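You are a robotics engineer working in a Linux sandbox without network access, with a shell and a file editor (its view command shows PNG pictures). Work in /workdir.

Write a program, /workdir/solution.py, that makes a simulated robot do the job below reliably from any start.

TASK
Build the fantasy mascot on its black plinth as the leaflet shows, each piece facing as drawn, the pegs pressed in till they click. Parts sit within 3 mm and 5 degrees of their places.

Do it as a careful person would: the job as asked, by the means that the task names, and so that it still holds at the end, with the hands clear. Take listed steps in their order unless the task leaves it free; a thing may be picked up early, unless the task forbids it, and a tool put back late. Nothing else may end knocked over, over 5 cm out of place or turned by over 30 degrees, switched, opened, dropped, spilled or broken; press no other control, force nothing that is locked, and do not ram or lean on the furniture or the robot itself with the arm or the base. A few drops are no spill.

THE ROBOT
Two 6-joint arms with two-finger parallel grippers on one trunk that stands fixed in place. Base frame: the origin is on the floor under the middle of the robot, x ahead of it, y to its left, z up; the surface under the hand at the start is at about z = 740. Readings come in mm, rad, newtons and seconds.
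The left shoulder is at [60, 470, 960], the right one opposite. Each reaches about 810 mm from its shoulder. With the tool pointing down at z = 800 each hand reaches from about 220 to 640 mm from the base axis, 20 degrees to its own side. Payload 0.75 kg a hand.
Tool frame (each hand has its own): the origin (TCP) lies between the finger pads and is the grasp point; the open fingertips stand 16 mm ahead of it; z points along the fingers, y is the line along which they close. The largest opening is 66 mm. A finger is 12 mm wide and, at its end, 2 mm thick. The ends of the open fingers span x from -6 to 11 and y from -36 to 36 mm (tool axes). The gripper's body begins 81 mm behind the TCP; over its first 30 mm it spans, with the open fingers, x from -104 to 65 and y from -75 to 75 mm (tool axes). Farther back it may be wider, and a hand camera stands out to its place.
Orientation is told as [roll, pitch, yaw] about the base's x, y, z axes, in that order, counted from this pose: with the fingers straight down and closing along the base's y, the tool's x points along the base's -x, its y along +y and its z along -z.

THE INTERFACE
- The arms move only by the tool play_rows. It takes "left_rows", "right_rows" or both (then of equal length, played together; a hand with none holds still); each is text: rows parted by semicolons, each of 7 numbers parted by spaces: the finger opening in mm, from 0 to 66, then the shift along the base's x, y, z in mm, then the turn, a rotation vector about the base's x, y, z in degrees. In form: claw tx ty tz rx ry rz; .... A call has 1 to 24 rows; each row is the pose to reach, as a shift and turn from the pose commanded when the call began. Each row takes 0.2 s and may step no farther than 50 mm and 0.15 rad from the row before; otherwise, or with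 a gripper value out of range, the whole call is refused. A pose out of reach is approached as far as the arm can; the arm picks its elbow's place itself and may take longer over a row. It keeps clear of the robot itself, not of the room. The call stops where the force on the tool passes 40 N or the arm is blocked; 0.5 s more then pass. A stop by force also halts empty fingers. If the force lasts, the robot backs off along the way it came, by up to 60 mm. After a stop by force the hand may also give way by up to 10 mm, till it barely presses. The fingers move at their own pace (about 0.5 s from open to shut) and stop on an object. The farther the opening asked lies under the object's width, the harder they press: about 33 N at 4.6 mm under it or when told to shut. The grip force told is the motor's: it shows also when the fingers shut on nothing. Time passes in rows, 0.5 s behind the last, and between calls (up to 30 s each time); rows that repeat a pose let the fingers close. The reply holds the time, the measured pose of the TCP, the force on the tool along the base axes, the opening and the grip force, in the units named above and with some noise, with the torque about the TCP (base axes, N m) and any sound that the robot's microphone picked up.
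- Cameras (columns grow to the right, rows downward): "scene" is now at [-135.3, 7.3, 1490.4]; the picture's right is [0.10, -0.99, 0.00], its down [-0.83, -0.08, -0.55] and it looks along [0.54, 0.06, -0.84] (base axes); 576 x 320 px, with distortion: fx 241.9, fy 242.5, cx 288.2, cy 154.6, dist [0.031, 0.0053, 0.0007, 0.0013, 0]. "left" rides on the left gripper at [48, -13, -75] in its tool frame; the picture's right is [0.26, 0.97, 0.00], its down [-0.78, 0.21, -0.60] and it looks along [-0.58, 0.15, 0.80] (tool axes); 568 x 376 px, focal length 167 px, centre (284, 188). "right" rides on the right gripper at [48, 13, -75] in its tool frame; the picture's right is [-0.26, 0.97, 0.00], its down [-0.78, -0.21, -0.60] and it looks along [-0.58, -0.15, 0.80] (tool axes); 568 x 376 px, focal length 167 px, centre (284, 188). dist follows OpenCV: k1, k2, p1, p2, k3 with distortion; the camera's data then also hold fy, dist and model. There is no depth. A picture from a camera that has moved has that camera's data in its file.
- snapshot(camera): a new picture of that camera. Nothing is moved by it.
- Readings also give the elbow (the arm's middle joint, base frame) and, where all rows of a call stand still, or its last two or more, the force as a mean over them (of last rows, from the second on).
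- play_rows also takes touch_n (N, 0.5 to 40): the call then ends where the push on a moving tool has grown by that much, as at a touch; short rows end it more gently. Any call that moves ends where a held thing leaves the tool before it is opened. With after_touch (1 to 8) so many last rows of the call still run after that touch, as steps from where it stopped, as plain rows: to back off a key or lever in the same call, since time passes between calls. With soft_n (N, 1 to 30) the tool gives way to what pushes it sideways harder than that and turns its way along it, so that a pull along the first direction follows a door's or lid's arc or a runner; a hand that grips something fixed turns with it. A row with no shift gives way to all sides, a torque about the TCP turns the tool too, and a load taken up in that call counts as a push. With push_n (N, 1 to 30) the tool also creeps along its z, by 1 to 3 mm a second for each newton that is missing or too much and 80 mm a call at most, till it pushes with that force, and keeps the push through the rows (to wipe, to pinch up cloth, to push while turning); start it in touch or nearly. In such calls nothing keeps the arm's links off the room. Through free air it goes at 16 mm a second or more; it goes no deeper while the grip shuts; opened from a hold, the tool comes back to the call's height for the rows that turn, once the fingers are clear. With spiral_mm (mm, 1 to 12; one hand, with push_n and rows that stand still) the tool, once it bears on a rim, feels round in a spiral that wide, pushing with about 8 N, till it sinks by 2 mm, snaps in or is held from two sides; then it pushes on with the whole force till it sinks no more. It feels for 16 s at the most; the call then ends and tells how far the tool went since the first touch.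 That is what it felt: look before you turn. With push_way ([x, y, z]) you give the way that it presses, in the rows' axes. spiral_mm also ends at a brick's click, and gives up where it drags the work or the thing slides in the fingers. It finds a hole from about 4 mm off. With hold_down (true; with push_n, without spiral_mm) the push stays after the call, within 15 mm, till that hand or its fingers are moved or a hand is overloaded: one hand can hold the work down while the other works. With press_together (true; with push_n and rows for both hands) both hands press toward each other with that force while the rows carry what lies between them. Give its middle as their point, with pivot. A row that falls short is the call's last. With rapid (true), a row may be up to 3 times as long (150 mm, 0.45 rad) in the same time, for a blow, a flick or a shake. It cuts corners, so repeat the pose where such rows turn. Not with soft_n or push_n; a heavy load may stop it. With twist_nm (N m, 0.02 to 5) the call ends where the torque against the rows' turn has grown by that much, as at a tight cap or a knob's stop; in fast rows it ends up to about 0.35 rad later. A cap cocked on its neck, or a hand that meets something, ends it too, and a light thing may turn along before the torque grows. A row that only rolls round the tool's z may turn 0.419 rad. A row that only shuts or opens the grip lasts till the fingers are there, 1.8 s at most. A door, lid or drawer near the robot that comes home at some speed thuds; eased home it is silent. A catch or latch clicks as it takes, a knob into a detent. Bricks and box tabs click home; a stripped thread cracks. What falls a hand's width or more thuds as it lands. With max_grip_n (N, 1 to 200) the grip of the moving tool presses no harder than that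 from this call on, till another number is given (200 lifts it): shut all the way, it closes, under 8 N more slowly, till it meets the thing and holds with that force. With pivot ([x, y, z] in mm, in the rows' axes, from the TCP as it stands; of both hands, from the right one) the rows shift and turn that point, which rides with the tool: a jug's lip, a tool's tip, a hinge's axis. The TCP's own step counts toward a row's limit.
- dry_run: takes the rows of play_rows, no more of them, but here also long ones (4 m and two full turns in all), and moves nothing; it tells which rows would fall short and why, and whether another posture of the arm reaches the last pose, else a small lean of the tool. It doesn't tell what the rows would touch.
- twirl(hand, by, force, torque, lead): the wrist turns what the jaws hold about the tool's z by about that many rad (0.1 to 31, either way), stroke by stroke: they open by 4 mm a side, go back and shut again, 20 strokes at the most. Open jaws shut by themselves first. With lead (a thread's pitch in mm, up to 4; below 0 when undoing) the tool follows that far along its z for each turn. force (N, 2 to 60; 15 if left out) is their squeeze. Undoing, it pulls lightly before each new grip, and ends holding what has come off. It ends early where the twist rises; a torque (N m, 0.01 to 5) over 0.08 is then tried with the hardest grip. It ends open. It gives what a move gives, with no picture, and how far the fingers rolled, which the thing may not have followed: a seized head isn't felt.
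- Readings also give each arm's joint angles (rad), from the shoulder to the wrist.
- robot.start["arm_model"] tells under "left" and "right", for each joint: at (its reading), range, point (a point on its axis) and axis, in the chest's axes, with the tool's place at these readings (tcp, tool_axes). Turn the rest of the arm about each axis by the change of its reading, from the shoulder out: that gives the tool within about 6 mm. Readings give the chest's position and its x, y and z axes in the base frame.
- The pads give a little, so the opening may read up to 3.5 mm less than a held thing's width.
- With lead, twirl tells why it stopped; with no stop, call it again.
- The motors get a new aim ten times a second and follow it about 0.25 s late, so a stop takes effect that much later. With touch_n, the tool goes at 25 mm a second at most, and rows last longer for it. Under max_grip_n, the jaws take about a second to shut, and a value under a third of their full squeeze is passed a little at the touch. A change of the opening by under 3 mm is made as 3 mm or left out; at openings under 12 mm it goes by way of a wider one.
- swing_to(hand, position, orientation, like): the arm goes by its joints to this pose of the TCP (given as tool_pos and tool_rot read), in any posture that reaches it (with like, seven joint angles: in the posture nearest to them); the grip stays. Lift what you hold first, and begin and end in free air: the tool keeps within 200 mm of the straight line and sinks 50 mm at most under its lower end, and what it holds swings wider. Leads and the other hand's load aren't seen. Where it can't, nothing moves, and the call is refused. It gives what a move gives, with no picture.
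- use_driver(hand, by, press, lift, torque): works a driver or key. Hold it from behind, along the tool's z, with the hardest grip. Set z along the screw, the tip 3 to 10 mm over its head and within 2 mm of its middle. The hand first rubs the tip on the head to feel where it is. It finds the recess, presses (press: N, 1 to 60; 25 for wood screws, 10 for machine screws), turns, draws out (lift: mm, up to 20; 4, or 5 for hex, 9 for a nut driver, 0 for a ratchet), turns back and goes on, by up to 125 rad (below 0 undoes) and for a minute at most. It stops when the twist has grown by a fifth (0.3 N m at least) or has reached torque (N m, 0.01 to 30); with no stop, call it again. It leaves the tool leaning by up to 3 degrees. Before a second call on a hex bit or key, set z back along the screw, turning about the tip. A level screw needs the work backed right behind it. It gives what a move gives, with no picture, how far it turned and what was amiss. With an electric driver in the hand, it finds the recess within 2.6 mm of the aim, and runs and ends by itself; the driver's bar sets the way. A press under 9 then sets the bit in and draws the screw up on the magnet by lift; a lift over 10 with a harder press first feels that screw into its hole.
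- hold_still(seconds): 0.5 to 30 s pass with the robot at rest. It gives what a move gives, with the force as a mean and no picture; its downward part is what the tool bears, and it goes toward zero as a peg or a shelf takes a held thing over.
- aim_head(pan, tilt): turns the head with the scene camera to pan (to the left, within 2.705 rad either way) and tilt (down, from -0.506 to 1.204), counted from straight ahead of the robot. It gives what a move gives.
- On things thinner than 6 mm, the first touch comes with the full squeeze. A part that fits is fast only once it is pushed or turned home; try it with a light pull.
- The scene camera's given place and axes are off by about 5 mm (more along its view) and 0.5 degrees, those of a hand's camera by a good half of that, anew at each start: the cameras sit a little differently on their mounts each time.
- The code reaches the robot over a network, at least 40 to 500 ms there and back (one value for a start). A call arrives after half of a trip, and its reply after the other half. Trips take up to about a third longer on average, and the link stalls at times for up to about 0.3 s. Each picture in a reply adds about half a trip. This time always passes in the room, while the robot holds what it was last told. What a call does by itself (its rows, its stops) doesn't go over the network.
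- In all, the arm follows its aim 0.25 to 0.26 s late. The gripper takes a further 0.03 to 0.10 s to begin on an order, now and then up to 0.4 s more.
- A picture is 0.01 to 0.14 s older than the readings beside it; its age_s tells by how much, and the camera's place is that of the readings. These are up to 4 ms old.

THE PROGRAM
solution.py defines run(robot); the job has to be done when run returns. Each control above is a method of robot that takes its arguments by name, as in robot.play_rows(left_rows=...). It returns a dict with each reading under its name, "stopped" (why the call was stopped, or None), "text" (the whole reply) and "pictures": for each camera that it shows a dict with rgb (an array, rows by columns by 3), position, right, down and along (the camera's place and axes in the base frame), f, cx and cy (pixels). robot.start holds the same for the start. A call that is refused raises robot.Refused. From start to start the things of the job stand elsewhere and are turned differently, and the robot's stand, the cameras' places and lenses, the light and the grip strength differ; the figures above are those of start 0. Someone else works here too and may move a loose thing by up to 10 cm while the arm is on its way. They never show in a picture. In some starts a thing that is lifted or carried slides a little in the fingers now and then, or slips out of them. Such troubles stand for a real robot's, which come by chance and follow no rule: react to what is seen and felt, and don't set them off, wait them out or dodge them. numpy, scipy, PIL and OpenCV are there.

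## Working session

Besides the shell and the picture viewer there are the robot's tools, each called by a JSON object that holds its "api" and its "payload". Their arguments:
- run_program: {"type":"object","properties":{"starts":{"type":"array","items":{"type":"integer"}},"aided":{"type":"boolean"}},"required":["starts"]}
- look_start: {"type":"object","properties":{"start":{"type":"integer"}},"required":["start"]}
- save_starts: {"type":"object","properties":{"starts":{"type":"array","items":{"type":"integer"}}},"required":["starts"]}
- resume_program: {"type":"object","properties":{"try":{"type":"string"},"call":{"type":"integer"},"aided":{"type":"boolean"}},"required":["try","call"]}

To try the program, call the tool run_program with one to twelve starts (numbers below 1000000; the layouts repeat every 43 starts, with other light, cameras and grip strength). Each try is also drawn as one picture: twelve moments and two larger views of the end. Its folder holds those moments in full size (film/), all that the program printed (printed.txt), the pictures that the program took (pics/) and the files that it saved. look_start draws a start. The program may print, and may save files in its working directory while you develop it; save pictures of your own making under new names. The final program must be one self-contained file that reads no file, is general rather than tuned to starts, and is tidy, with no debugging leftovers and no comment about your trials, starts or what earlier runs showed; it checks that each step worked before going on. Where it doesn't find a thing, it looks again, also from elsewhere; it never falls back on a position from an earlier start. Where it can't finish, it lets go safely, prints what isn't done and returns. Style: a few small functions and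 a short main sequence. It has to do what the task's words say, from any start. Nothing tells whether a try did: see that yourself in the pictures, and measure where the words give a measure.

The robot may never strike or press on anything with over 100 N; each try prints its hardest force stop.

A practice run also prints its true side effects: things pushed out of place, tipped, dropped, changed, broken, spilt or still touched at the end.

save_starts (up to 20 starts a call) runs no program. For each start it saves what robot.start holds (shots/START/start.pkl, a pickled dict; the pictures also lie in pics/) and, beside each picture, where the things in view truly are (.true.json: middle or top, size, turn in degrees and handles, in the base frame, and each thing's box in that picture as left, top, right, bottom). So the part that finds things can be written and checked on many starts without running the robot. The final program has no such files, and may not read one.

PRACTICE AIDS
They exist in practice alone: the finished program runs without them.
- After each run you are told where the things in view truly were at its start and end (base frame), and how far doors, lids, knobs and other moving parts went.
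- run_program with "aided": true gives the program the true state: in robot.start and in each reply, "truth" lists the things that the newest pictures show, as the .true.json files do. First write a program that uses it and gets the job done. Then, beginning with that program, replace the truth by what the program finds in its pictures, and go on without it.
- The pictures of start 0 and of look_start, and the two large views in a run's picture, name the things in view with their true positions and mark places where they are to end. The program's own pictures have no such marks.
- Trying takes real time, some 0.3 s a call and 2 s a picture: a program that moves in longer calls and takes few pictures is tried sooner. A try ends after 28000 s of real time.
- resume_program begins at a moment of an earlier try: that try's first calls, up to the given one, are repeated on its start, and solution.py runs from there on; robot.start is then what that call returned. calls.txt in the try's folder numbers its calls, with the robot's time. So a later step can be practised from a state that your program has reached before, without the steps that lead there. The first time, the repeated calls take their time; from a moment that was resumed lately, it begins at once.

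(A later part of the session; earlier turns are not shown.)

```bash
cd /workdir && cat src/q_seat.py
```

```text
# ---------------------------------------------------------------- seating a piece


def depth_of(kind):
    """How deep a piece's joint goes."""
    pegs = part_of(kind).get('pegs')
    return -pegs[0][3] if pegs else 12


def joint_of(kind):
    return np.array(JOINTS.get(kind, (0, 0, 0)), float)


def assembly(world):
    return [world.plinth] + [thing for thing in world.things if thing.seated]


def hosts_of(world, seat):
    """The things to go by in seating a piece."""
    legs = [thing for thing in assembly(world) if seat.kind == 'body' and thing.kind.endswith('leg')]
    return [host_of(world, seat)] + legs


def showing(obstacles, cameras, things, joint, reach):
    """How large the things' surfaces within about a reach of a joint show in cameras."""
    points = np.vstack([thing.points(2.) for thing in things])
    normals = np.vstack([cloud(thing.kind, 2.)[1] @ thing.T[:3, :3].T for thing in things])
    worth = norm(normals) / (reach ** 2 + norm(points - joint) ** 2) ** 2
    chosen = RANDOM.choice(len(points), 24, p=worth / worth.sum())
    points, normals = points[chosen], unit(normals[chosen])
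    x, y, z = np.moveaxis(apply(inv(cameras), points), -1, 0)
    rays, steps = unit(cameras[:, None, :3, 3] - points), np.cumsum(np.linspace(4, 9, 16))
    sizes = np.maximum((rays * normals).sum(-1), 0) * (np.abs(y + .58 * z) < .5 * z) * (np.abs(x) < 1.6 * z) * (130 / z) ** 2
    i, j = np.nonzero(sizes)
    lines = (points + 3 * normals)[j, None] + rays[i, j, None] * steps[:, None]
    sizes[i, j] *= obstacles.gaps(np.dstack([lines, np.tile(1.5 + steps / 25, (len(i), 1))]), 1) > 0
    return sizes.mean(1)


def watch(world, arm, groups, joint, views):
    """A picture that shows groups of things round a joint well, from another side than the given views; None if there is no way."""
    obstacles = Obstacles(world, [], [arm.other])
    for distances, count in (((115, 190), 4000), ((130, 300), 15000)):
        q, sight = (found[:250] for found in viewpoints(obstacles, arm, joint + 5 * UP, distances, .1, count))
        if len(q) < 15 and count < 5000 or not len(q):
            continue
        cameras = arm.pose_at(q) @ arm.lens
        costs = .02 * effort(q, arm.q) + sum(1.5 * (sight @ unit(joint - view.C[:3, 3])) ** 2 for view in views)
        for things, reach in product(groups, (15, 70)):
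            costs -= .5 * np.log(showing(obstacles, cameras, things, joint, reach) + .01)
        for i in np.argsort(costs)[:6]:
            way = route(obstacles, arm, q[i])
            if way is not None:
                say('  watch', len(q), costs[i].round(1), sight[i].round(2))  # DEV
                arm.trim = np.zeros(6)
                with suppress(Stopped):
                    follow({arm: way}, still=True)
                return snapshot(world, arm.name)


def is_level(thing):
    return thing.kind in ('plinth', 'body')


def spread_of(host):
    return 3, (.001, .001, .01) if is_level(host) else .015


def move_mascot(world, moved, before):
    """Lets the rest of the mascot follow parts that have moved; small ones tell nothing of its turn."""
    T = moved[0].T
    move = pose(spin(2, turn_of(T[:3, :3] @ before[:3, :3].T)[2] * is_level(moved[0])), T[:3, 3]) @ shift(*-before[:3, 3])
    for other in assembly(world):
        if other not in moved:
            other.T = move @ other.T


def match_host(world, host, views):
    before = host.T
    found = match(host, views, (1.5, .005), spread_of(host), shift(*host.middle), [12, 12, 1, 0, 0, .1])
    move_mascot(world, [host], before)
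    return found


def measure(world, thing, hosts, views):
    """Fits a piece and what it goes on to views. Tells whether both match; if not, their poses are kept."""
    holder, pair = holder_of(world), [thing] + hosts
    for again in (False, True):
        before = [each.T for each in pair]
        result = fit([[thing], hosts], views, [(2, .04), spread_of(hosts[0])], (2, 1.4, 1, 1, .7, .7, .7),
                     sways(views, holder), holder=holder)
        say('  measure', result.misfit, result.pixels, 'piece', change(before[0], thing.T), 'host', change(before[1], hosts[0].T))  # DEV
        found = matched(result, .48 if again else .38)
        if found.all():
            move_mascot(world, hosts + [thing], before[1])
            break
        for each, T in zip(pair, before):
            each.T = T
        if again or result.pixels.min() < 60:
            break
        if not found[1]:
            match_host(world, hosts[0], views)
        if not found[0]:
            match(thing, views, sways(views, holder), (2.5, .1), *leeway(holder, thing), holder)
    if holder:
        holder.grip = inv(holder.tool) @ thing.T
    return found.all()


def sight_joint(world, thing, seat, views, arms):
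    """Measures a piece against its seat, with a new picture by each of the arms in turn till both match.

    If the two hands' pictures never agree, those of the last arm decide.
    """
    hosts, joint = hosts_of(world, seat), apply(goal_of(world, seat), joint_of(seat.kind)) + 4 * UP
    for arm in arms:
        view = watch(world, arm, [[thing], hosts], joint, [view for view in views if view.arm is arm])
        views += [view] if view else []
        if len(views) > 2 and measure(world, thing, hosts, views):
            return True
    views = [view for view in views if view.arm is arms[-1]]
    return len(views) > 1 and measure(world, thing, hosts, views)


def pushing(arm, point, force):
    """By how much the aims must lead the joints for the hand to push at a point with a force."""
    return jacobian(arm.side, arm.q, point)[:3].T @ force / 1000 / STIFFNESS


def offset_of(thing, goal):
    """Where the end of a piece's joint is, from where it belongs, and how the piece is turned."""
    T, tip = inv(goal) @ thing.T, joint_of(thing.kind) - depth_of(thing.kind) * UP
    return apply(T, tip) - tip, turn_of(T[:3, :3])


def line_up(arm, goal, height):
    """Steers the held piece to a height over a pose."""
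    for count in range(7):
        off, turned = offset_of(arm.load, goal)
        say('    off', off.round(2), np.degrees(turned).round(1))  # DEV
        if norm(off[:2]) < .5 + .1 * count and abs(off[2] - height) < 2.2 and norm(turned) < .02:
            break
        steer(arm, goal @ shift(z=height) @ inv(arm.grip))


def entered(thing, goal):
    off = offset_of(thing, goal)[0]
    return off[2] < depth_of(thing.kind) - 3 and norm(off[:2]) < 2.5


def lower_in(arm, goal):
    """Lowers the held piece toward a pose, and again if the arm strayed. Tells whether it went in."""
    depth = depth_of(arm.load.kind)
    for _ in range(2):
        line_up(arm, goal, depth + 4)
        glide(arm, goal @ shift(z=.45 * depth) @ inv(arm.grip), pace=.12)
        off = offset_of(arm.load, goal)[0]
        say('  in?', entered(arm.load, goal), off.round(1), arm.force)  # DEV
        if entered(arm.load, goal):
            return True
        glide(arm, shift(z=depth + 6 - off[2]) @ arm.tool, pace=.2, still=True)
        if norm(off[:2]) < .8:
            break
    return False


def insert(world, arm, seat):
    """Puts the held piece's joint into its seat. It counts as seated if pictures or a click confirm that."""
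    thing, depth, goal, clicks = arm.load, depth_of(seat.kind), goal_of(world, seat), world.clicks
    q = arm.joints_for(goal @ pose(p=np.outer([depth + 12, 0], UP)) @ inv(arm.grip))
    make_room(world, arm, *q)
    travel(world, arm, q[0], still=True)
    for attempt in range(7):
        check_hold(arm)
        if not sight_joint(world, thing, seat, [snapshot(world, arm.name)], [arm.other] * 3):
            raise Trouble('the %s or its seat is not to be seen' % seat.kind)
        goal = goal_of(world, seat)
        if lower_in(arm, goal @ pose(p=spin(2, 2.4 * attempt)[0] * .3 * attempt)):
            glide(arm, goal @ shift(z=1) @ inv(arm.grip), pace=.15, still=True)
            say('  down', *offset_of(thing, goal))  # DEV
            views = both_views(world)
            seen = measure(world, thing, hosts_of(world, seat), views) or sight_joint(world, thing, seat, views, [arm.other] * 2)
            say('  seen', seen, *offset_of(thing, goal_of(world, seat)))  # DEV
            if world.clicks > clicks or entered(thing, goal_of(world, seat)):
                thing.seated = seen or world.clicks > clicks
                return
            glide(arm, shift(z=depth + 8) @ arm.tool, pace=.2, still=True)
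    raise Trouble('the %s did not find its hole' % seat.kind)


def push_way(world, seat, point):
    """The way to push from a point: toward the joint, but not so that the body rocks on its legs."""
    joint = apply(goal_of(world, seat), joint_of(seat.kind) - 7 * UP)
    point, joint = apply(inv(world.plinth.T), np.array([point, joint]))
    slopes = np.mgrid[-.4:.41:.02, -.4:.41:.02].reshape(2, -1).T
    at_joint, at_legs = (point[:2] + slopes * (point[2] - z) for z in (joint[2], 58))
    costs = (norm(slopes) / .25) ** 2 + (norm(at_joint - joint[:2]) / 6) ** 2 * (seat.kind != 'body')
    costs += (norm(np.maximum(np.abs(at_legs) - [42, 17], 0)) / 12) ** 2 * (seat.host != 'plinth')
    return world.plinth.T[:3, :3] @ np.r_[slopes[costs.argmin()], -1]


def press(world, arm, seat, T, point, most):
    """Pushes from the tool's pose T, harder and harder, till it clicks or the fingers begin to slide."""
    rest, clicks, opening = resting_aim(arm, arm.joints_for(T)), world.clicks, arm.opening
    way, give = push_way(world, seat, point), 4.5 + .045 * max(point[2] - DECK - 58, 0)
    for force in np.r_[5, 9, 12:most + 1:2]:
        reply = play({arm: np.linspace(arm.aim, rest + pushing(arm, point, force * way), 3)[1:]}, rest=0)
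        if force < 10:
            start = arm.tool
        moved = apply(arm.tool @ inv(start), point) - point
        say('    press', force, moved.round(1), np.degrees(turn_of(arm.tool[:3, :3] @ T[:3, :3].T)).round(1), arm.force, arm.opening)  # DEV
        if cut_short(reply) or world.clicks > clicks or norm(moved * [1, 1, 1.7]) > give or arm.opening < opening - .6:
            break
    say('  PRESSED', force, 'of', round(most), way.round(2), moved.round(1), arm.force, round(arm.opening - opening, 1), world.clicks - clicks)  # DEV
    play({arm: np.linspace(arm.aim, resting_aim(arm, arm.q), 4)[1:]})


def release(world, arm):
    let_go(arm, crowding(Obstacles(world, [arm.load]), arm, held(arm), arm.load.T)[1][0])


def press_held(world, arm, seat, force):
    """Presses the held piece in, with up to a force and with more where its grasp wedges."""
    goal = goal_of(world, seat)
    T = goal @ shift(z=offset_of(arm.load, goal)[0][2]) @ inv(arm.grip)
    press(world, arm, seat, T, apply(arm.tool, np.array([PAD_MIDDLE, 0, 8])), np.clip(force + 45 * arm.grasp.wedge[0], 14, 34))


def best_of(options):
    """The arm with the best of its grasps, and that grasp."""
    arm = min(options, key=lambda arm: options[arm].cost.min(initial=np.inf))
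    if not len(options[arm].cost):
        raise Trouble('no hand can get at the piece')
    return arm, options[arm].take([options[arm].cost.argmin()])


def sight_seated(world, arm, thing, seat):
    """Measures by one hand's camera where a seated piece and the rest of the mascot are."""
    group, view = [thing] + hosts_of(world, seat), snapshot(world, arm.name)
    before = [each.T for each in group]
    result = fit([group], [view], [(3, (.002, .002, .01))], (3, 2, 1.4, 1, 1, .7), (.3, .002))
    say('  seated', result.misfit, result.pixels, change(before[0], thing.T))  # DEV
    if not matched(result, .5):
        for each, T in zip(group, before):
            each.T = T
        raise Trouble('the %s is not where it was' % thing.kind)
    move_mascot(world, group, before[0])


def take_seated(world, thing, seat, grasps, tried):
    """Takes hold of a piece that stands in its seat, in a grasp unlike those tried. Returns the arm."""
    grasps, obstacles = unlike(grasps, tried), Obstacles(world, [thing])
    arm, grasp = best_of({arm: seatable(obstacles, arm, thing.kind, grasps, thing.T, 200) for arm in world.arms})
    say('  ANEW', arm.name, tell(grasp))  # DEV
    tried.append(grasp.G[0])
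    come_to(world, arm, thing, grasp)
    sight_seated(world, arm, thing, seat)
    take_hold(arm, thing, grasp)
    return arm


def press_anew(world, thing, seat, tried):
    """Takes a piece that stands loose in its seat where it widens under the fingers, and presses again."""
    grasps = grasps_of(thing.kind)
    arm = take_seated(world, thing, seat, grasps.plus((np.clip(.3 - grasps.wedge, 0, .6) / .15) ** 2), tried)
    fit_load(arm, [snapshot(world, arm.name)])
    press_held(world, arm, seat, 29)
    release(world, arm)


def turn_back(world, thing, seat, angle, tried):
    """Undoes a piece's turn about its peg."""
    grasps = grasps_of(thing.kind)
    arm = take_seated(world, thing, seat, grasps.plus(3 - 3 * np.abs(grasps.G[:, 1, 1])), tried)
    T = thing.T @ pose(spin(2, -angle)) @ inv(arm.grip)
    for _ in range(2):
        glide(arm, T, pace=.1, still=True)
        say('  turned', change(T, arm.tool), arm.force)  # DEV
    release(world, arm)


def poke(world, thing, seat, spot):
    """Presses on top of a piece with the shut fingertips."""
    points, obstacles = cloud(thing.kind, 1.)[0], Obstacles(world, [thing])
    pokes = fingertips(np.tile([*spot, points[norm(points[:, :2] - spot) < 6, 2].max()], (800, 1)))
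    options = {arm: pokes.plus(strain(arm, pokes, thing.T)).varied(60) for arm in world.arms}
    arm, way = best_of({arm: found.plus(crowding(obstacles, arm, found, thing.T)[0]) for arm, found in options.items()})
    say('  POKE', arm.name, spot, tell(way))  # DEV
    come_to(world, arm, thing, way)
    sight_seated(world, arm, thing, seat)
    T = thing.T @ way.G[0]
    for _ in range(2):
        steer(arm, T @ shift(z=-8))
    glide(arm, T, pace=.1)
    press(world, arm, seat, T, apply(T, np.array([PAD_MIDDLE, 0, 16])), 30)
    glide(arm, T @ shift(z=-BACK))
```

{"api": "run_program", "payload": {"starts": [382,383,384,385,386,387]}}

```text
start 382: the program ran to its end; ended at 3573 s after 1756 calls; force stops 0; side effects: none; picture: runs/055_start382/film.png
truly, at the start (base frame, mm): mascot plinth middle [376.0, -132.0, 751.0], turned 142.0 degrees; mascot body middle [211.0, 98.0, 773.0], turned 83.0 degrees; front leg middle [498.0, 214.0, 749.0], turned 0.0 degrees; front leg middle [395.0, 297.0, 749.0], turned -113.0 degrees; big hind leg middle [482.0, 99.0, 750.0], turned -21.0 degrees; big hind leg middle [478.0, 30.0, 750.0], turned 84.0 degrees; back spine middle [302.0, -286.0, 771.0], turned -91.0 degrees; back spine middle [301.0, -327.0, 771.0], turned 89.0 degrees; back spine middle [301.0, -373.0, 771.0], turned -1.0 degrees; back spine middle [299.0, -418.0, 771.0], turned -91.0 degrees; back spine middle [298.0, -459.0, 771.0], turned 89.0 degrees; ruffed neck middle [361.0, 355.0, 757.0], turned 175.0 degrees; curved tail middle [303.0, 102.0, 748.0], turned 158.0 degrees; left wing middle [537.0, -456.0, 744.0], turned 112.0 degrees; right wing middle [383.0, -579.0, 747.0], turned 31.0 degrees; mascot head middle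 [250.0, 246.0, 761.0], turned -162.0 degrees
truly, at the end (base frame, mm): mascot plinth middle [372.0, -129.0, 751.0], turned 141.0 degrees; mascot body middle [372.0, -129.0, 853.0], turned 142.0 degrees; front leg middle [421.0, -146.0, 791.0], turned 142.0 degrees; front leg middle [399.0, -172.0, 791.0], turned 142.0 degrees; big hind leg middle [331.0, -118.0, 791.0], turned 142.0 degrees; back spine middle [396.0, -147.0, 891.0], turned 144.0 degrees; back spine middle [351.0, -112.0, 896.0], turned 142.0 degrees; back spine middle [336.0, -100.0, 892.0], turned 142.0 degrees; back spine middle [381.0, -135.0, 893.0], turned 138.0 degrees; back spine middle [366.0, -124.0, 895.0], turned 139.0 degrees; ruffed neck middle [422.0, -168.0, 896.0], turned 143.0 degrees; curved tail middle [310.0, -80.0, 907.0], turned 142.0 degrees; left wing middle [396.0, -106.0, 919.0], turned 143.0 degrees; right wing middle [355.0, -157.0, 919.0], turned 142.0 degrees; mascot head middle [440.0, -181.0, 940.0], turned 143.0 degrees; tail flame middle [301.0, -73.0, 966.0], turned 140.0 degrees

start 383: the program ran to its end; ended at 3962 s after 1703 calls; force stops 0; side effects: none; picture: runs/055_start383/film.png
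truly, at the start (base frame, mm): mascot plinth middle [365.0, -20.0, 751.0], turned -90.0 degrees; mascot body middle [233.0, 186.0, 773.0], turned -71.0 degrees; front leg middle [456.0, -79.0, 749.0], turned -140.0 degrees; front leg middle [306.0, 148.0, 773.0], turned 169.0 degrees; big hind leg middle [573.0, 354.0, 750.0], turned -136.0 degrees; big hind leg middle [517.0, 128.0, 750.0], turned -98.0 degrees; back spine middle [290.0, -195.0, 771.0], turned -90.0 degrees; back spine middle [290.0, -237.0, 771.0], turned 90.0 degrees; back spine middle [291.0, -282.0, 771.0], turned 0.0 degrees; back spine middle [290.0, -327.0, 771.0], turned -90.0 degrees; back spine middle [290.0, -369.0, 771.0], turned 90.0 degrees; ruffed neck middle [480.0, 384.0, 757.0], turned -144.0 degrees; curved tail middle [631.0, 306.0, 748.0], turned -67.0 degrees; left wing middle [524.0, -192.0, 744.0], turned -47.0 degrees; right wing middle [420.0, -445.0, 755.0], turned 176.0 degrees; mascot head middle [216.0, 390.0, 761.0], turned -135.0 degrees
truly, at the end (base frame, mm): mascot plinth middle [365.0, -20.0, 751.0], turned -89.0 degrees; mascot body middle [364.0, -20.0, 853.0], turned -89.0 degrees; front leg middle [347.0, 28.0, 791.0], turned -89.0 degrees; big hind leg middle [348.0, -59.0, 791.0], turned -87.0 degrees; back spine middle [365.0, -66.0, 892.0], turned -87.0 degrees; ruffed neck middle [363.0, 43.0, 896.0], turned -89.0 degrees; curved tail middle [366.0, -98.0, 907.0], turned -90.0 degrees; left wing middle [331.0, -17.0, 919.0], turned -88.0 degrees; right wing middle [543.0, -80.0, 744.0], turned 28.0 degrees; mascot head middle [363.0, 65.0, 940.0], turned -89.0 degrees; tail flame middle [366.0, -111.0, 966.0], turned -90.0 degrees; left horn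 middle [349.0, 69.0, 977.0], turned -91.0 degrees; left ear middle [343.0, 33.0, 973.0], turned -87.0 degrees; right horn middle [376.0, 70.0, 977.0], turned -90.0 degrees; right ear middle [384.0, 34.0, 973.0], turned -88.0 degrees; large drying block middle [373.0, -281.0, 751.0], turned -89.0 degrees
the right wing could not be fitted

start 384: the program ran to its end; ended at 2452 s after 1325 calls; force stops 0; side effects: none; picture: runs/055_start384/film.png
truly, at the start (base frame, mm): mascot plinth middle [409.0, 83.0, 751.0], turned 9.0 degrees; mascot body middle [364.0, 281.0, 773.0], turned -115.0 degrees; front leg middle [454.0, -48.0, 749.0], turned -164.0 degrees; front leg middle [577.0, 444.0, 749.0], turned 110.0 degrees; big hind leg middle [350.0, 450.0, 750.0], turned 97.0 degrees; big hind leg middle [616.0, 125.0, 750.0], turned -20.0 degrees; back spine middle [390.0, -145.0, 771.0], turned -90.0 degrees; back spine middle [390.0, -187.0, 771.0], turned 90.0 degrees; back spine middle [391.0, -232.0, 771.0], turned 0.0 degrees; back spine middle [390.0, -277.0, 771.0], turned -90.0 degrees; back spine middle [390.0, -319.0, 771.0], turned 90.0 degrees; ruffed neck middle [611.0, 369.0, 757.0], turned -112.0 degrees; curved tail middle [531.0, -42.0, 748.0], turned -111.0 degrees; left wing middle [588.0, -402.0, 744.0], turned -123.0 degrees; right wing middle [606.0, -166.0, 758.0], turned -173.0 degrees; mascot head middle [472.0, 482.0, 761.0], turned 0.0 degrees
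truly, at the end (base frame, mm): mascot plinth middle [407.0, 82.0, 751.0], turned 8.0 degrees; mascot body middle [408.0, 82.0, 853.0], turned 9.0 degrees; front leg middle [362.0, 58.0, 791.0], turned 9.0 degrees; front leg middle [357.0, 92.0, 791.0], turned 9.0 degrees; big hind leg middle [444.0, 104.0, 791.0], turned 8.0 degrees; back spine middle [397.0, 80.0, 893.0], turned 3.0 degrees; back spine middle [378.0, 77.0, 891.0], turned 8.0 degrees; back spine middle [453.0, 89.0, 892.0], turned 10.0 degrees; ruffed neck middle [345.0, 72.0, 896.0], turned 9.0 degrees; curved tail middle [485.0, 94.0, 907.0], turned 10.0 degrees; left wing middle [408.0, 49.0, 919.0], turned 9.0 degrees; right wing middle [398.0, 114.0, 919.0], turned 9.0 degrees; mascot head middle [323.0, 68.0, 940.0], turned 9.0 degrees; tail flame middle [497.0, 96.0, 966.0], turned 10.0 degrees; left horn middle [321.0, 54.0, 977.0], turned 8.0 degrees; left ear middle [357.0, 53.0, 972.0], turned 9.0 degrees
Not sure that each spine stands straight.

start 385: the program ran to its end; ended at 3475 s after 1792 calls; force stops 0; side effects: none; picture: runs/055_start385/film.png
truly, at the start (base frame, mm): mascot plinth middle [415.0, 80.0, 751.0], turned -90.0 degrees; mascot body middle [275.0, 303.0, 773.0], turned -94.0 degrees; front leg middle [451.0, 459.0, 749.0], turned -134.0 degrees; front leg middle [261.0, 173.0, 749.0], turned 110.0 degrees; big hind leg middle [317.0, 152.0, 750.0], turned -76.0 degrees; big hind leg middle [579.0, 376.0, 750.0], turned -109.0 degrees; back spine middle [331.0, -88.0, 771.0], turned -87.0 degrees; back spine middle [333.0, -130.0, 771.0], turned 93.0 degrees; back spine middle [336.0, -175.0, 771.0], turned 3.0 degrees;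 back spine middle [337.0, -220.0, 771.0], turned -87.0 degrees; back spine middle [339.0, -262.0, 771.0], turned 93.0 degrees; ruffed neck middle [311.0, 64.0, 757.0], turned -92.0 degrees; curved tail middle [533.0, 102.0, 748.0], turned -157.0 degrees; left wing middle [260.0, -339.0, 744.0], turned -10.0 degrees; right wing middle [275.0, -126.0, 747.0], turned -37.0 degrees; mascot head middle [287.0, 467.0, 761.0], turned 119.0 degrees
truly, at the end (base frame, mm): mascot plinth middle [414.0, 80.0, 751.0], turned -90.0 degrees; mascot body middle [414.0, 79.0, 853.0], turned -90.0 degrees; front leg middle [396.0, 128.0, 791.0], turned -90.0 degrees; front leg middle [430.0, 128.0, 791.0], turned -90.0 degrees; big hind leg middle [431.0, 41.0, 791.0], turned -90.0 degrees; big hind leg middle [397.0, 40.0, 791.0], turned -90.0 degrees; back spine middle [414.0, 52.0, 896.0], turned -89.0 degrees; back spine middle [414.0, 33.0, 892.0], turned -90.0 degrees; back spine middle [414.0, 90.0, 893.0], turned -89.0 degrees; back spine middle [413.0, 109.0, 891.0], turned -90.0 degrees; ruffed neck middle [413.0, 142.0, 896.0], turned -90.0 degrees; curved tail middle [414.0, 1.0, 907.0], turned -90.0 degrees; left wing middle [380.0, 84.0, 919.0], turned -91.0 degrees; right wing middle [446.0, 83.0, 919.0], turned -91.0 degrees; mascot head middle [414.0, 165.0, 940.0], turned -91.0 degrees; tail flame middle [414.0, -11.0, 966.0], turned -89.0 degrees
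  r = _umath_linalg.det(a, signature=signature)

start 386: the program ran to its end; ended at 2628 s after 1344 calls; force stops 0; side effects: none; picture: runs/055_start386/film.png
truly, at the start (base frame, mm): mascot plinth middle [422.0, -57.0, 751.0], turned -93.0 degrees; mascot body middle [274.0, 38.0, 773.0], turned 87.0 degrees; front leg middle [559.0, -4.0, 749.0], turned -51.0 degrees; front leg middle [563.0, 74.0, 749.0], turned 22.0 degrees; big hind leg middle [518.0, 382.0, 750.0], turned 79.0 degrees; big hind leg middle [325.0, 196.0, 750.0], turned 134.0 degrees; back spine middle [340.0, -245.0, 771.0], turned -90.0 degrees; back spine middle [340.0, -287.0, 771.0], turned 90.0 degrees; back spine middle [341.0, -332.0, 771.0], turned 0.0 degrees; back spine middle [340.0, -377.0, 771.0], turned -90.0 degrees; back spine middle [340.0, -419.0, 771.0], turned 90.0 degrees; ruffed neck middle [600.0, 191.0, 757.0], turned -35.0 degrees; curved tail middle [485.0, 335.0, 748.0], turned 109.0 degrees; left wing middle [563.0, -491.0, 744.0], turned 79.0 degrees; right wing middle [579.0, -379.0, 747.0], turned 23.0 degrees; mascot head middle [387.0, 387.0, 761.0], turned 75.0 degrees
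truly, at the end (base frame, mm): mascot plinth middle [421.0, -58.0, 751.0], turned -93.0 degrees; mascot body middle [421.0, -59.0, 853.0], turned -93.0 degrees; front leg middle [441.0, -11.0, 791.0], turned -93.0 degrees; front leg middle [407.0, -9.0, 791.0], turned -93.0 degrees; big hind leg middle [402.0, -96.0, 791.0], turned -93.0 degrees; big hind leg middle [436.0, -98.0, 791.0], turned -94.0 degrees; back spine middle [420.0, -85.0, 896.0], turned -93.0 degrees; back spine middle [422.0, -48.0, 893.0], turned -93.0 degrees; back spine middle [421.0, -66.0, 895.0], turned -94.0 degrees; back spine middle [423.0, -29.0, 891.0], turned -95.0 degrees; back spine middle [419.0, -104.0, 892.0], turned -94.0 degrees; ruffed neck middle [424.0, 4.0, 896.0], turned -93.0 degrees; curved tail middle [417.0, -137.0, 907.0], turned -93.0 degrees; left wing middle [388.0, -52.0, 919.0], turned -94.0 degrees; right wing middle [454.0, -56.0, 919.0], turned -93.0 degrees; mascot head middle [426.0, 27.0, 940.0], turned -94.0 degrees

start 387: the program ran to its end; ended at 2985 s after 1447 calls; force stops 0; side effects: none; picture: runs/055_start387/film.png
truly, at the start (base frame, mm): mascot plinth middle [465.0, -20.0, 751.0], turned -90.0 degrees; mascot body middle [329.0, 87.0, 773.0], turned 78.0 degrees; front leg middle [600.0, 235.0, 749.0], turned -2.0 degrees; front leg middle [289.0, 241.0, 749.0], turned 121.0 degrees; big hind leg middle [445.0, 363.0, 750.0], turned 91.0 degrees; big hind leg middle [581.0, -99.0, 750.0], turned -99.0 degrees; back spine middle [379.0, -188.0, 771.0], turned -95.0 degrees; back spine middle [376.0, -230.0, 771.0], turned 85.0 degrees; back spine middle [373.0, -275.0, 771.0], turned -5.0 degrees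; back spine middle [368.0, -320.0, 771.0], turned -95.0 degrees; back spine middle [364.0, -361.0, 771.0], turned 85.0 degrees; ruffed neck middle [520.0, 482.0, 757.0], turned 104.0 degrees; curved tail middle [594.0, 50.0, 748.0], turned 87.0 degrees; left wing middle [468.0, -438.0, 754.0], turned -52.0 degrees; right wing middle [666.0, -242.0, 747.0], turned 178.0 degrees; mascot head middle [319.0, 326.0, 761.0], turned 117.0 degrees
truly, at the end (base frame, mm): mascot plinth middle [463.0, -18.0, 751.0], turned -90.0 degrees; mascot body middle [462.0, -19.0, 853.0], turned -90.0 degrees; front leg middle [446.0, 30.0, 791.0], turned -90.0 degrees; front leg middle [479.0, 30.0, 791.0], turned -88.0 degrees; big hind leg middle [480.0, -57.0, 791.0], turned -90.0 degrees; big hind leg middle [446.0, -58.0, 791.0], turned -89.0 degrees; back spine middle [462.0, 11.0, 891.0], turned -89.0 degrees; back spine middle [463.0, -65.0, 892.0], turned -90.0 degrees; back spine middle [462.0, -8.0, 893.0], turned -90.0 degrees; ruffed neck middle [462.0, 44.0, 896.0], turned -90.0 degrees; curved tail middle [463.0, -97.0, 907.0], turned -90.0 degrees; left wing middle [429.0, -14.0, 919.0], turned -90.0 degrees; right wing middle [495.0, -14.0, 919.0], turned -91.0 degrees; mascot head middle [462.0, 67.0, 940.0], turned -90.0 degrees; tail flame middle [463.0, -109.0, 966.0], turned -91.0 degrees; left horn middle [448.0, 71.0, 977.0], turned -90.0 degrees
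```

```bash
cd /workdir && for s in 382 383 384 385 386 387; do echo "== $s $(grep SEAT runs/055_start$s/say.txt | grep -c 'clicks 1 True')"; ./lg 055_start$s 0 99999 "TROUBLE|CUT|GAVE|TURNS|turned|ANEW" 40 220; done
```

```text
== 382 19
[426 189] CUT ["left hand out of reach, approached as far as the arm can: row 2 (row 2: the arm would meet the robot's body; short by 4.0 mm and 0.0 rad)"]
[428 189] TROUBLE 284 the arm was stopped ['clear_site', 'push', 'stroke_table', 'glide', 'follow']
[481 230] TROUBLE 295 a pose is out of reach ['clear_site', 'set_aside', 'pick', 'take_hold', 'steer', 'glide', 'straight']
[1052 532] CUT ['stopped in row 1 (right hand): the held thing left the tool; the commanded pose is now the measured one']
[1055 532] TROUBLE 547 the hind leg has slid to the end of the fingers ['fill', 'place', 'bring', 'hand_over', 'fit_load', 'check_hold']
[1760 657] ANEW left cost 3.6 at [4. -0. 20.] z [-0.73 0.68 0. ] y [0.66 0.71 -0.25] w 11 p 13 wedge 0.24
[1782 660] ANEW left cost 4.4 at [0. 0. 21.] z [-0.99 0. 0.1 ] y [-0. -1. -0.] w 8 p 9 wedge 0.08
[1833 668] TURNS spine 3 [0.243 0.214 0.244 0.201 0.216 0.195] [1.7 -3.9 -2.8 2.5 3.6] sigma [0.2 0.8 1.2 1.5 1.5 1.4]
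[1833 669] ANEW right cost 1.7 at [2. 0. 18.] z [-0.5 0. -0.87] y [0. -1. -0.] w 9 p 9 wedge 0.08
[1859 670] turned [0.3 1.4 -0.3] mm [-0.1 -0.2 0.5] deg [1.8 2.6 1.2]
[1861 670] turned [0.3 1. -0.4] mm [-0.1 -0.1 0.5] deg [1.8 2.8 0.3]
[1864 671] ANEW left cost 0.5 at [0. 0. 21.] z [-0.99 0. 0.1 ] y [-0. -1. -0.] w 8 p 9 wedge 0.08
[1886 672] turned [-0.2 0.4 0.3] mm [-0.1 -0.1 -0.1] deg [-0.1 -2.6 -0.3]
[1888 672] turned [-0.2 0.6 0.3] mm [-0.1 -0.1 -0.2] deg [-0.6 3.1 0.5]
[1904 675] TURNS spine 3 [0.238 0.209 0.31 0.221 0.248 0.313] [1.6 -3. -2.4 3.1 5.8] sigma [0.2 0.6 1.1 1.5 1.7 1.7]
[1904 676] ANEW right cost 2.3 at [6. 0. 19.] z [0.93 -0. -0.36] y [0. 1. -0.] w 8 p 9 wedge 0.04
[1918 677] turned [-0.4 0.4 -0.1] mm [0.2 0. 0.1] deg [-7.1 -2.3 1. ]
[1919 677] turned [-0.3 0.1 -0.1] mm [0.1 0. 0. ] deg [-4.3 -1.4 0.4]
[1922 678] ANEW right cost 1.5 at [5. 0. 18.] z [0.63 -0. -0.78] y [0. 1. -0.] w 8 p 9 wedge 0.04
[1933 678] turned [0.1 -0.2 -0.1] mm [0.1 -0. -0.2] deg [4.5 4.2 0.6]
[1934 678] turned [-0. 0.1 -0.2] mm [-0.1 0.1 -0.3] deg [5. 2.9 -0.3]
[1937 679] ANEW right cost 1.8 at [3. 0. 17.] z [0. -0. -1.] y [0. -1. 0.] w 9 p 9 wedge 0.08
[1954 680] turned [0.2 0.1 -0.2] mm [0.1 0.1 -0.5] deg [2.6 3.7 -0.1]
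[1956 680] turned [0.1 0.2 -0.2] mm [-0. 0.1 -0.2] deg [-2.1 -2.8 -0.2]
[1966 683] TURNS spine 3 [0.199 0.311 0.294 0.284 0.278 0.21 ] [2.3 -2.6 -0.4 1.2 0.9] sigma [0.2 2.6 2.2 1.4 1. 0.7]
[2052 697] ANEW left cost 2.2 at [16. 0. 49.] z [-0.97 0. -0.24] y [-0. -1. -0.] w 15 p 17 wedge 0.21
[2100 704] CUT ["right hand out of reach, approached as far as the arm can: row 1 (row 1: the arm would meet the robot's body; short by 9.0 mm and 0.0 rad)"]
[2102 704] TROUBLE 1114 the arm was stopped ['fill', 'place', 'fetch', 'pick', 'take_hold', 'steer', 'glide', 'follow']
[2156 877] TROUBLE 1124 there is no free way ['fill', 'place', 'fetch', 'push', 'stroke_table', 'come_to', 'travel', 'free_way']
[2211 1047] CUT ["right hand out of reach, approached as far as the arm can: row 1 (row 1: the arm would meet the robot's body; short by 9.0 mm and 0.0 rad)"]
[2213 1047] TROUBLE 1138 the arm was stopped ['fill', 'place', 'fetch', 'set_aside', 'pick', 'take_hold', 'steer', 'glide', 'follow']
[2234 1233] TROUBLE 1147 there is no free way ['fill', 'place', 'fetch', 'set_aside', 'pick', 'come_to_loose', 'come_to', 'travel', 'free_way']
[2348 1372] TROUBLE 1172 a pose is out of reach ['fill', 'place', 'fetch', 'pick', 'take_hold', 'steer', 'glide', 'straight']
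[2475 1396] TURNS flame 3 [0.181 0.242] [-0.7] sigma [0.4 0.4]
[2713 1451] TROUBLE 1343 the left horn or its seat is not to be seen ['fill', 'place', 'insert']
[2937 1484] TURNS right horn 3 [0.34 0.186 0.173] [2.7 -0.4] sigma [0.2 0.8 0.6]
[3028 1501] CUT ['stopped in row 2 (left hand): the held thing left the tool; the commanded pose is now the measured one']
[3034 1502] ANEW right cost 2.6 at [0. -1. 11.] z [-0.17 -0.39 -0.9 ] y [0.98 0. -0.19] w 9 p 10 wedge 0.18
[3074 1505] CUT ["right hand out of reach, approached as far as the arm can: row 5 (row 5: the arm would meet the robot's body; short by 3.0 mm and 0.017 rad)"]
[3076 1505] TROUBLE 1524 the arm was stopped ['fill', 'place', 'fetch', 'pick', 'take_hold', 'glide', 'follow']
== 383 18
[650 226] ANEW left cost 0.9 at [7. -4. 20.] z [0.73 -0.43 -0.53] y [0.5 0.87 -0.02] w 15 p 20 wedge 0.27
[789 247] CUT ["right hand out of reach, approached as far as the arm can: row 2 (row 2: the arm would meet the robot's body; short by 5.0 mm and 0.0 rad)"]
[791 247] TROUBLE 437 the arm was stopped ['fill', 'place', 'fetch', 'pick', 'take_hold', 'glide', 'follow']
[984 313] ANEW left cost 1.9 at [8. 6. 21.] z [0.54 0.84 0.07] y [0.81 -0.5 -0.31] w 11 p 14 wedge 0.27
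[1007 316] ANEW left cost 3.0 at [1. 7. 12.] z [-0.13 0.87 -0.48] y [-0.97 0. 0.26] w 14 p 16 wedge 0.21
[1412 409] ANEW right cost 3.8 at [0. 0. 20.] z [-0.99 0. -0.16] y [0. 1. -0.] w 8 p 9 wedge 0.11
[1466 415] TURNS spine 3 [0.131 0.2 0.206 0.147 0.17 0.141] [1.7 -0.9 -2.2 -1.9 1.4] sigma [0.2 2.3 1.6 1.2 0.8 0.6]
[1706 443] TURNS flame 3 [0.146 0.191] [0.2] sigma [0.4 0.3]
[1728 525] TROUBLE 926 the neck or its seat is not to be seen ['fill', 'place', 'insert']
[1838 550] ANEW right cost 0.8 at [-11. 3. 35.] z [0. 1. 0.] y [-0.98 0. -0.21] w 21 p 23 wedge 0.28
[1996 572] TROUBLE 1053 the fingers missed the right horn ['fill', 'place', 'fetch', 'pick', 'take_hold']
[2035 582] TROUBLE 1073 the fingers missed the right horn ['fill', 'place', 'fetch', 'pick', 'take_hold']
[2073 592] CUT ['stopped in row 3 (left hand): the held thing left the tool; the commanded pose is now the measured one']
[2075 592] TROUBLE 1096 the right horn slipped out of the fingers ['fill', 'place', 'insert', 'travel', 'follow']
[2278 622] TURNS right horn 3 [0.267 0.125 0.172] [-2.5 -1.2] sigma [0.2 0.6 0.7]
[2424 666] CUT ["right hand out of reach, approached as far as the arm can: row 3 (row 3: the arm would meet the robot's body; short by 4.0 mm and 0.0 rad)"]
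[2426 666] TROUBLE 1273 the arm was stopped ['fill', 'place', 'fetch', 'pick', 'take_hold', 'glide', 'follow']
[2555 692] TURNS right ear 3 [0.181 0.161 0.16 0.228 0.191] [-2.4 -0.7 1.4 0.1] sigma [0.2 0.4 0.8 0.4 0.5]
[2659 754] CUT ["right hand out of reach, approached as far as the arm can: row 1 (row 1: the arm would meet the robot's body; short by 34.0 mm and 0.07 rad)"]
[2926 900] TROUBLE 1463 the right wing is not in its seat ['fill']
[3082 992] TROUBLE 1546 no hand can get at the right wing ['fill', 'place', 'fetch']
[3130 1035] TROUBLE 1554 no hand can get at the right wing ['fill', 'place', 'fetch']
[3174 1082] TROUBLE 1562 no hand can get at the right wing ['fill', 'place', 'fetch']
[3219 1126] TROUBLE 1570 no hand can get at the right wing ['fill', 'place', 'fetch']
[3264 1171] TROUBLE 1578 no hand can get at the right wing ['fill', 'place', 'fetch']
[3309 1214] TROUBLE 1586 no hand can get at the right wing ['fill', 'place', 'fetch']
[3355 1258] TROUBLE 1594 no hand can get at the right wing ['fill', 'place', 'fetch']
[3402 1304] TROUBLE 1602 no hand can get at the right wing ['fill', 'place', 'fetch']
[3448 1350] TROUBLE 1610 no hand can get at the right wing ['fill', 'place', 'fetch']
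[3494 1389] TROUBLE 1618 no hand can get at the right wing ['fill', 'place', 'fetch']
[3540 1430] TROUBLE 1626 no hand can get at the right wing ['fill', 'place', 'fetch']
[3586 1472] TROUBLE 1634 no hand can get at the right wing ['fill', 'place', 'fetch']
[3633 1512] TROUBLE 1642 no hand can get at the right wing ['fill', 'place', 'fetch']
[3678 1557] TROUBLE 1650 no hand can get at the right wing ['fill', 'place', 'fetch']
[3726 1601] TROUBLE 1659 no hand can get at the right wing ['fill', 'place', 'fetch']
[3772 1645] TROUBLE 1667 no hand can get at the right wing ['fill', 'place', 'fetch']
[3818 1687] TROUBLE 1675 no hand can get at the right wing ['fill', 'place', 'fetch']
[3864 1730] TROUBLE 1683 no hand can get at the right wing ['fill', 'place', 'fetch']
[3909 1773] TROUBLE 1691 no hand can get at the right wing ['fill', 'place', 'fetch']
[3956 1776] GAVE UP the right wing could not be fitted
== 384 19
[974 334] ANEW left cost 4.4 at [1. 2. 20.] z [0.73 -0.68 -0. ] y [-0.66 -0.71 0.25] w 11 p 12 wedge 0.18
[1169 361] ANEW left cost 6.0 at [3. 0. 17.] z [0. -0. -1.] y [0. -1. 0.] w 9 p 9 wedge 0.08
[1217 366] TURNS spine 3 [0.115 0.141 0.142 0.147 0.175 0.146] [-0.8 -5.9 0.2 1.8 1.7] sigma [0.2 0.6 0.8 0.8 0.7 0.5]
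[1217 368] ANEW left cost 2.0 at [3. 0. 17.] z [0. -0. -1.] y [0. -1. 0.] w 9 p 9 wedge 0.08
[1236 368] turned [-0.3 0. -0.3] mm [0.2 0.2 0.8] deg [3.1 -3.7 0.6]
[1237 368] turned [-0.3 0. -0.2] mm [0.1 0.2 0.7] deg [2.2 -1.8 0.9]
[1249 371] TURNS spine 3 [0.109 0.146 0.139 0.143 0.147 0.15 ] [-1.3 -6.7 -0.6 0.6 1.4] sigma [0.2 1.3 1.1 0.9 0.8 0.6]
[1249 373] ANEW left cost 3.3 at [5. 0. 19.] z [0.81 -0. -0.59] y [0. 1. -0.] w 8 p 9 wedge 0.04
[1268 374] turned [-0.1 -0.2 -0.3] mm [0.3 0.2 0.2] deg [0.5 1.4 -0.6]
[1270 374] turned [-0.1 -0.4 -0.3] mm [0. 0.1 0.2] deg [0. -0.3 0. ]
[1280 377] TURNS spine 3 [0.142 0.152 0.138 0.139 0.156 0.146] [-0.9 -6. 0.2 1.1 1.5] sigma [0.2 0.6 0.7 0.7 0.6 0.5]
[1280 379] ANEW left cost 4.5 at [3. 0. 17.] z [-0.19 0. -0.98] y [0. 1. -0.] w 9 p 9 wedge 0.07
[1301 379] turned [-0.5 -0.3 0. ] mm [0.1 -0. 0.6] deg [11.8 -10.6 2.6]
[1302 379] turned [-0.4 -0.2 -0.1] mm [0.1 -0. 0.6] deg [10.9 -9.5 1.2]
[1314 382] TURNS spine 3 [0.127 0.136 0.151 0.152 0.171 0.159] [-0.7 -5.4 0.3 1.6 1.3] sigma [0.2 0.6 0.7 0.8 0.9 0.9]
[1314 384] ANEW left cost 5.3 at [3. 0. 21.] z [0.97 -0. -0.26] y [-0. -1. 0.] w 8 p 9 wedge 0.01
[1334 384] turned [0.8 0.5 -0.3] mm [-0.3 -0.1 -0. ] deg [0.8 1.1 0. ]
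[1336 384] turned [0.9 0.2 -0.4] mm [-0.1 -0.3 -0.3] deg [1. 2.5 0.5]
[1427 397] ANEW left cost 3.0 at [24. -8. 59.] z [0. -0.97 0.26] y [-1. 0. 0.] w 15 p 18 wedge 0.28
[1491 406] TROUBLE 821 a pose is out of reach ['fill', 'place', 'bring', 'hand_over', 'take_hold', 'steer', 'glide', 'straight']
[1521 408] CUT ['stopped in row 2 (right hand): the held thing left the tool; the commanded pose is now the measured one']
[1626 428] TURNS flame 3 [0.179 0.148] [-0.3] sigma [0.6 0.4]
[1859 466] TROUBLE 1019 a pose is out of reach ['fill', 'place', 'insert', 'lower_in', 'line_up', 'steer', 'glide', 'straight']
[2029 491] TURNS right horn 3 [0.285 0.133 0.147] [-0.5 -0.8] sigma [0.2 0.6 0.6]
[2196 519] TURNS right ear 3 [0.174 0.132 0.143 0.2 0.194] [-0.5 -0.4 -0.1 -0.7] sigma [0.2 0.4 0.7 0.4 0.5]
== 385 19
[344 60] CUT ['left hand out of reach, approached as far as the arm can: row 3 (row 3: joint 2 at its end (1 is at the shoulder); short by 7.0 mm and 0.0 rad)']
[346 60] TROUBLE 261 the arm was stopped ['clear_site', 'set_aside', 'pick', 'take_hold', 'glide', 'follow']
[708 364] TROUBLE 366 the fingers missed the hind leg ['fill', 'place', 'fetch', 'pick', 'take_hold']
[842 390] ANEW left cost 0.9 at [6. 0. 22.] z [0.23 -0. -0.97] y [0. 1. -0.] w 16 p 20 wedge 0.33
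[898 400] CUT ['stopped in row 5 (left hand): the held thing left the tool; the commanded pose is now the measured one']
[899 400] TROUBLE 475 the front leg slipped out of the fingers ['fill', 'place', 'bring', 'hand_over', 'travel', 'follow']
[1215 457] ANEW left cost 2.3 at [-0. -0. 69.] z [0. 0. -1.] y [1. 0. 0.] w 8 p 8 wedge 6.10
[1686 601] ANEW left cost 3.9 at [2. 0. 25.] z [0.98 -0. -0.19] y [0. 1. -0.] w 7 p 9 wedge 0.12
[1921 640] TROUBLE 979 SVD did not converge ['fill', 'place', 'press_held', 'press', 'play', 'rows', 'turn_of', 'scipy.spatial.transform._rotation.Rotation.from_matrix', 'svd', '_raise_linalgerror_svd_nonconvergence']
[1942 643] ANEW right cost 3.2 at [2. 0. 16.] z [-0.97 0. 0.26] y [-0. -1. -0.] w 8 p 9 wedge 0.09
[1981 648] TURNS spine 3 [0.148 0.162 0.212 0.243 0.201 0.185] [0.1 2.6 0.3 1. 0.9] sigma [0.2 0.6 0.8 1. 1.1 1.1]
[2208 688] TURNS flame 3 [0.143 0.115] [0.6] sigma [0.4 0.3]
[2417 728] TROUBLE 1238 a pose is out of reach ['fill', 'place', 'fetch', 'pick', 'take_hold', 'steer', 'glide', 'straight']
[2670 762] ANEW left cost 1.2 at [-0. -6. 30.] z [0.99 0.09 0.13] y [0.12 -0.94 -0.32] w 8 p 10 wedge 0.22
[2708 765] TURNS right horn 3 [0.219 0.104 0.106] [0.4 -0.1] sigma [0.2 0.6 1.2]
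[2863 785] ANEW left cost 4.9 at [0. 1. 11.] z [-0.17 0.39 -0.9 ] y [0.98 0. -0.19] w 9 p 10 wedge 0.18
[2906 789] TURNS right ear 3 [0.129 0.103 0.119 0.194 0.18 ] [-0.7 -0.8 1.4 -0.9] sigma [0.2 0.5 0.5 0.6 0.5]
[3036 856] ANEW left cost 7.1 at [15. -13. 58.] z [-0.25 0.96 -0.09] y [-0.87 -0.18 0.46] w 49 p 52 wedge 0.27
[3068 862] ANEW left cost 8.3 at [16. -22. 62.] z [0. 0.36 -0.93] y [0. 0.93 0.36] w 7 p 7 wedge 0.04
[3154 877] CUT ['stopped in row 1 (left hand): the held thing left the tool; the commanded pose is now the measured one']
[3157 877] TROUBLE 1647 the right wing has slid to the end of the fingers ['fill', 'place', 'bring', 'hand_over', 'fit_load', 'check_hold']
[3326 938] TROUBLE 1736 a pose is out of reach ['fill', 'place', 'bring', 'hand_over', 'take_hold', 'steer', 'glide', 'straight']
== 386 19
[396 90] ANEW right cost 1.7 at [-1. 0. 23.] z [-0.85 0. -0.52] y [0. -1. -0.] w 17 p 20 wedge 0.27
[552 114] ANEW left cost 1.3 at [8. 0. 20.] z [0.84 -0. -0.54] y [0. 1. -0.] w 14 p 16 wedge 0.18
[763 160] ANEW right cost 2.3 at [-0. 0. 69.] z [0. 0. -1.] y [0. -1. 0.] w 8 p 8 wedge 2.45
[792 163] ANEW right cost 2.8 at [6. 0. 21.] z [-0.88 0. -0.47] y [0. -1. -0.] w 17 p 19 wedge 0.13
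[797 163] TROUBLE 474 the hind leg is not where it was ['fill', 'press_again', 'press_anew', 'take_seated', 'sight_seated']
[810 165] ANEW right cost 3.7 at [6. 1. 37.] z [0.42 0.5 -0.76] y [0.87 -0. 0.49] w 41 p 44 wedge 2.08
[1350 300] TURNS spine 3 [0.179 0.151 0.158 0.158 0.171 0.162] [-1.9 -0.3 -1.1 0.5 -1.2] sigma [0.2 0.5 0.6 0.9 1.3 1.5]
[1560 335] TURNS flame 3 [0.169 0.15 ] [-0.] sigma [0.4 0.3]
[1579 340] TROUBLE 861 the fingers missed the neck ['fill', 'place', 'fetch', 'pick', 'take_hold']
[1618 349] CUT ['stopped in row 4 (left hand): the held thing left the tool; the commanded pose is now the measured one']
[1620 349] TROUBLE 880 the neck slipped out of the fingers ['fill', 'place', 'bring', 'hand_over', 'travel', 'follow']
[1798 389] TROUBLE 968 no grasp can seat the right horn ['fill', 'place', 'bring']
[1810 393] TROUBLE 972 no grasp can seat the right horn ['fill', 'place', 'bring']
[1818 398] TROUBLE 975 no grasp can seat the right horn ['fill', 'place', 'bring']
[2013 431] TURNS right horn 3 [0.236 0.093 0.105] [0.1 -3. ] sigma [0.2 0.5 0.7]
[2239 486] TURNS right ear 3 [0.151 0.115 0.11 0.19 0.22 ] [0.7 -3.1 -0.2 0.3] sigma [0.2 0.4 0.7 0.5 0.6]
[2239 487] ANEW left cost 1.0 at [-0. 6. 31.] z [0.93 -0. 0.37] y [-0.12 -0.94 0.32] w 8 p 10 wedge 0.21
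[2257 487] turned [0.1 -0.5 0. ] mm [-0. 0. 0.2] deg [4.2 -2.8 -0.6]
[2259 487] turned [0. -0.3 0. ] mm [-0. 0. 0.2] deg [3.7 -2.4 0.2]
[2273 490] TURNS right ear 3 [0.171 0.116 0.104 0.146 0.156] [0.5 -2.3 0.1 -0.5] sigma [0.2 0.4 0.8 0.4 0.5]
[2407 542] ANEW right cost 7.2 at [15. -13. 58.] z [-0.25 0.96 -0.09] y [0.87 0.18 -0.46] w 49 p 52 wedge 0.27
== 387 19
[434 104] CUT ['stopped in row 5 (left hand): the held thing left the tool; the commanded pose is now the measured one']
[436 104] TROUBLE 269 the hind leg slipped out of the fingers ['fill', 'place', 'bring', 'hand_over', 'take_hold', 'steer', 'glide', 'follow']
[693 139] ANEW left cost 1.2 at [8. 0. 20.] z [0.84 -0. -0.54] y [0. 1. -0.] w 14 p 16 wedge 0.18
[756 147] TROUBLE 439 the fingers missed the front leg ['fill', 'place', 'fetch', 'pick', 'take_hold']
[1330 292] TROUBLE 700 the spine is not where it was ['fill', 'place', 'fetch', 'pick', 'come_to_loose']
[1445 315] TROUBLE 747 the spine is not where it was ['fill', 'place', 'fetch', 'pick', 'come_to_loose']
[1475 322] TROUBLE 758 the spine is not where it was ['fill', 'place', 'fetch', 'pick', 'come_to_loose']
[1672 357] TURNS spine 3 [0.144 0.136 0.139 0.139 0.148 0.169] [1.1 1.4 -2.1 -1. -1.1] sigma [0.2 0.5 0.6 0.6 0.6 0.6]
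[1892 387] TURNS flame 3 [0.129 0.125] [-1.3] sigma [0.4 0.3]
[2133 418] TROUBLE 1093 the fingers missed the right horn ['fill', 'place', 'fetch', 'pick', 'take_hold']
[2345 458] TURNS right horn 3 [0.209 0.083 0.071] [0.2 -1.7] sigma [0.2 0.7 0.6]
[2557 487] TURNS right ear 3 [0.182 0.072 0.074 0.17 0.143] [-0.2 -1.5 1.7 -2.2] sigma [0.2 0.3 0.7 0.4 0.5]
```

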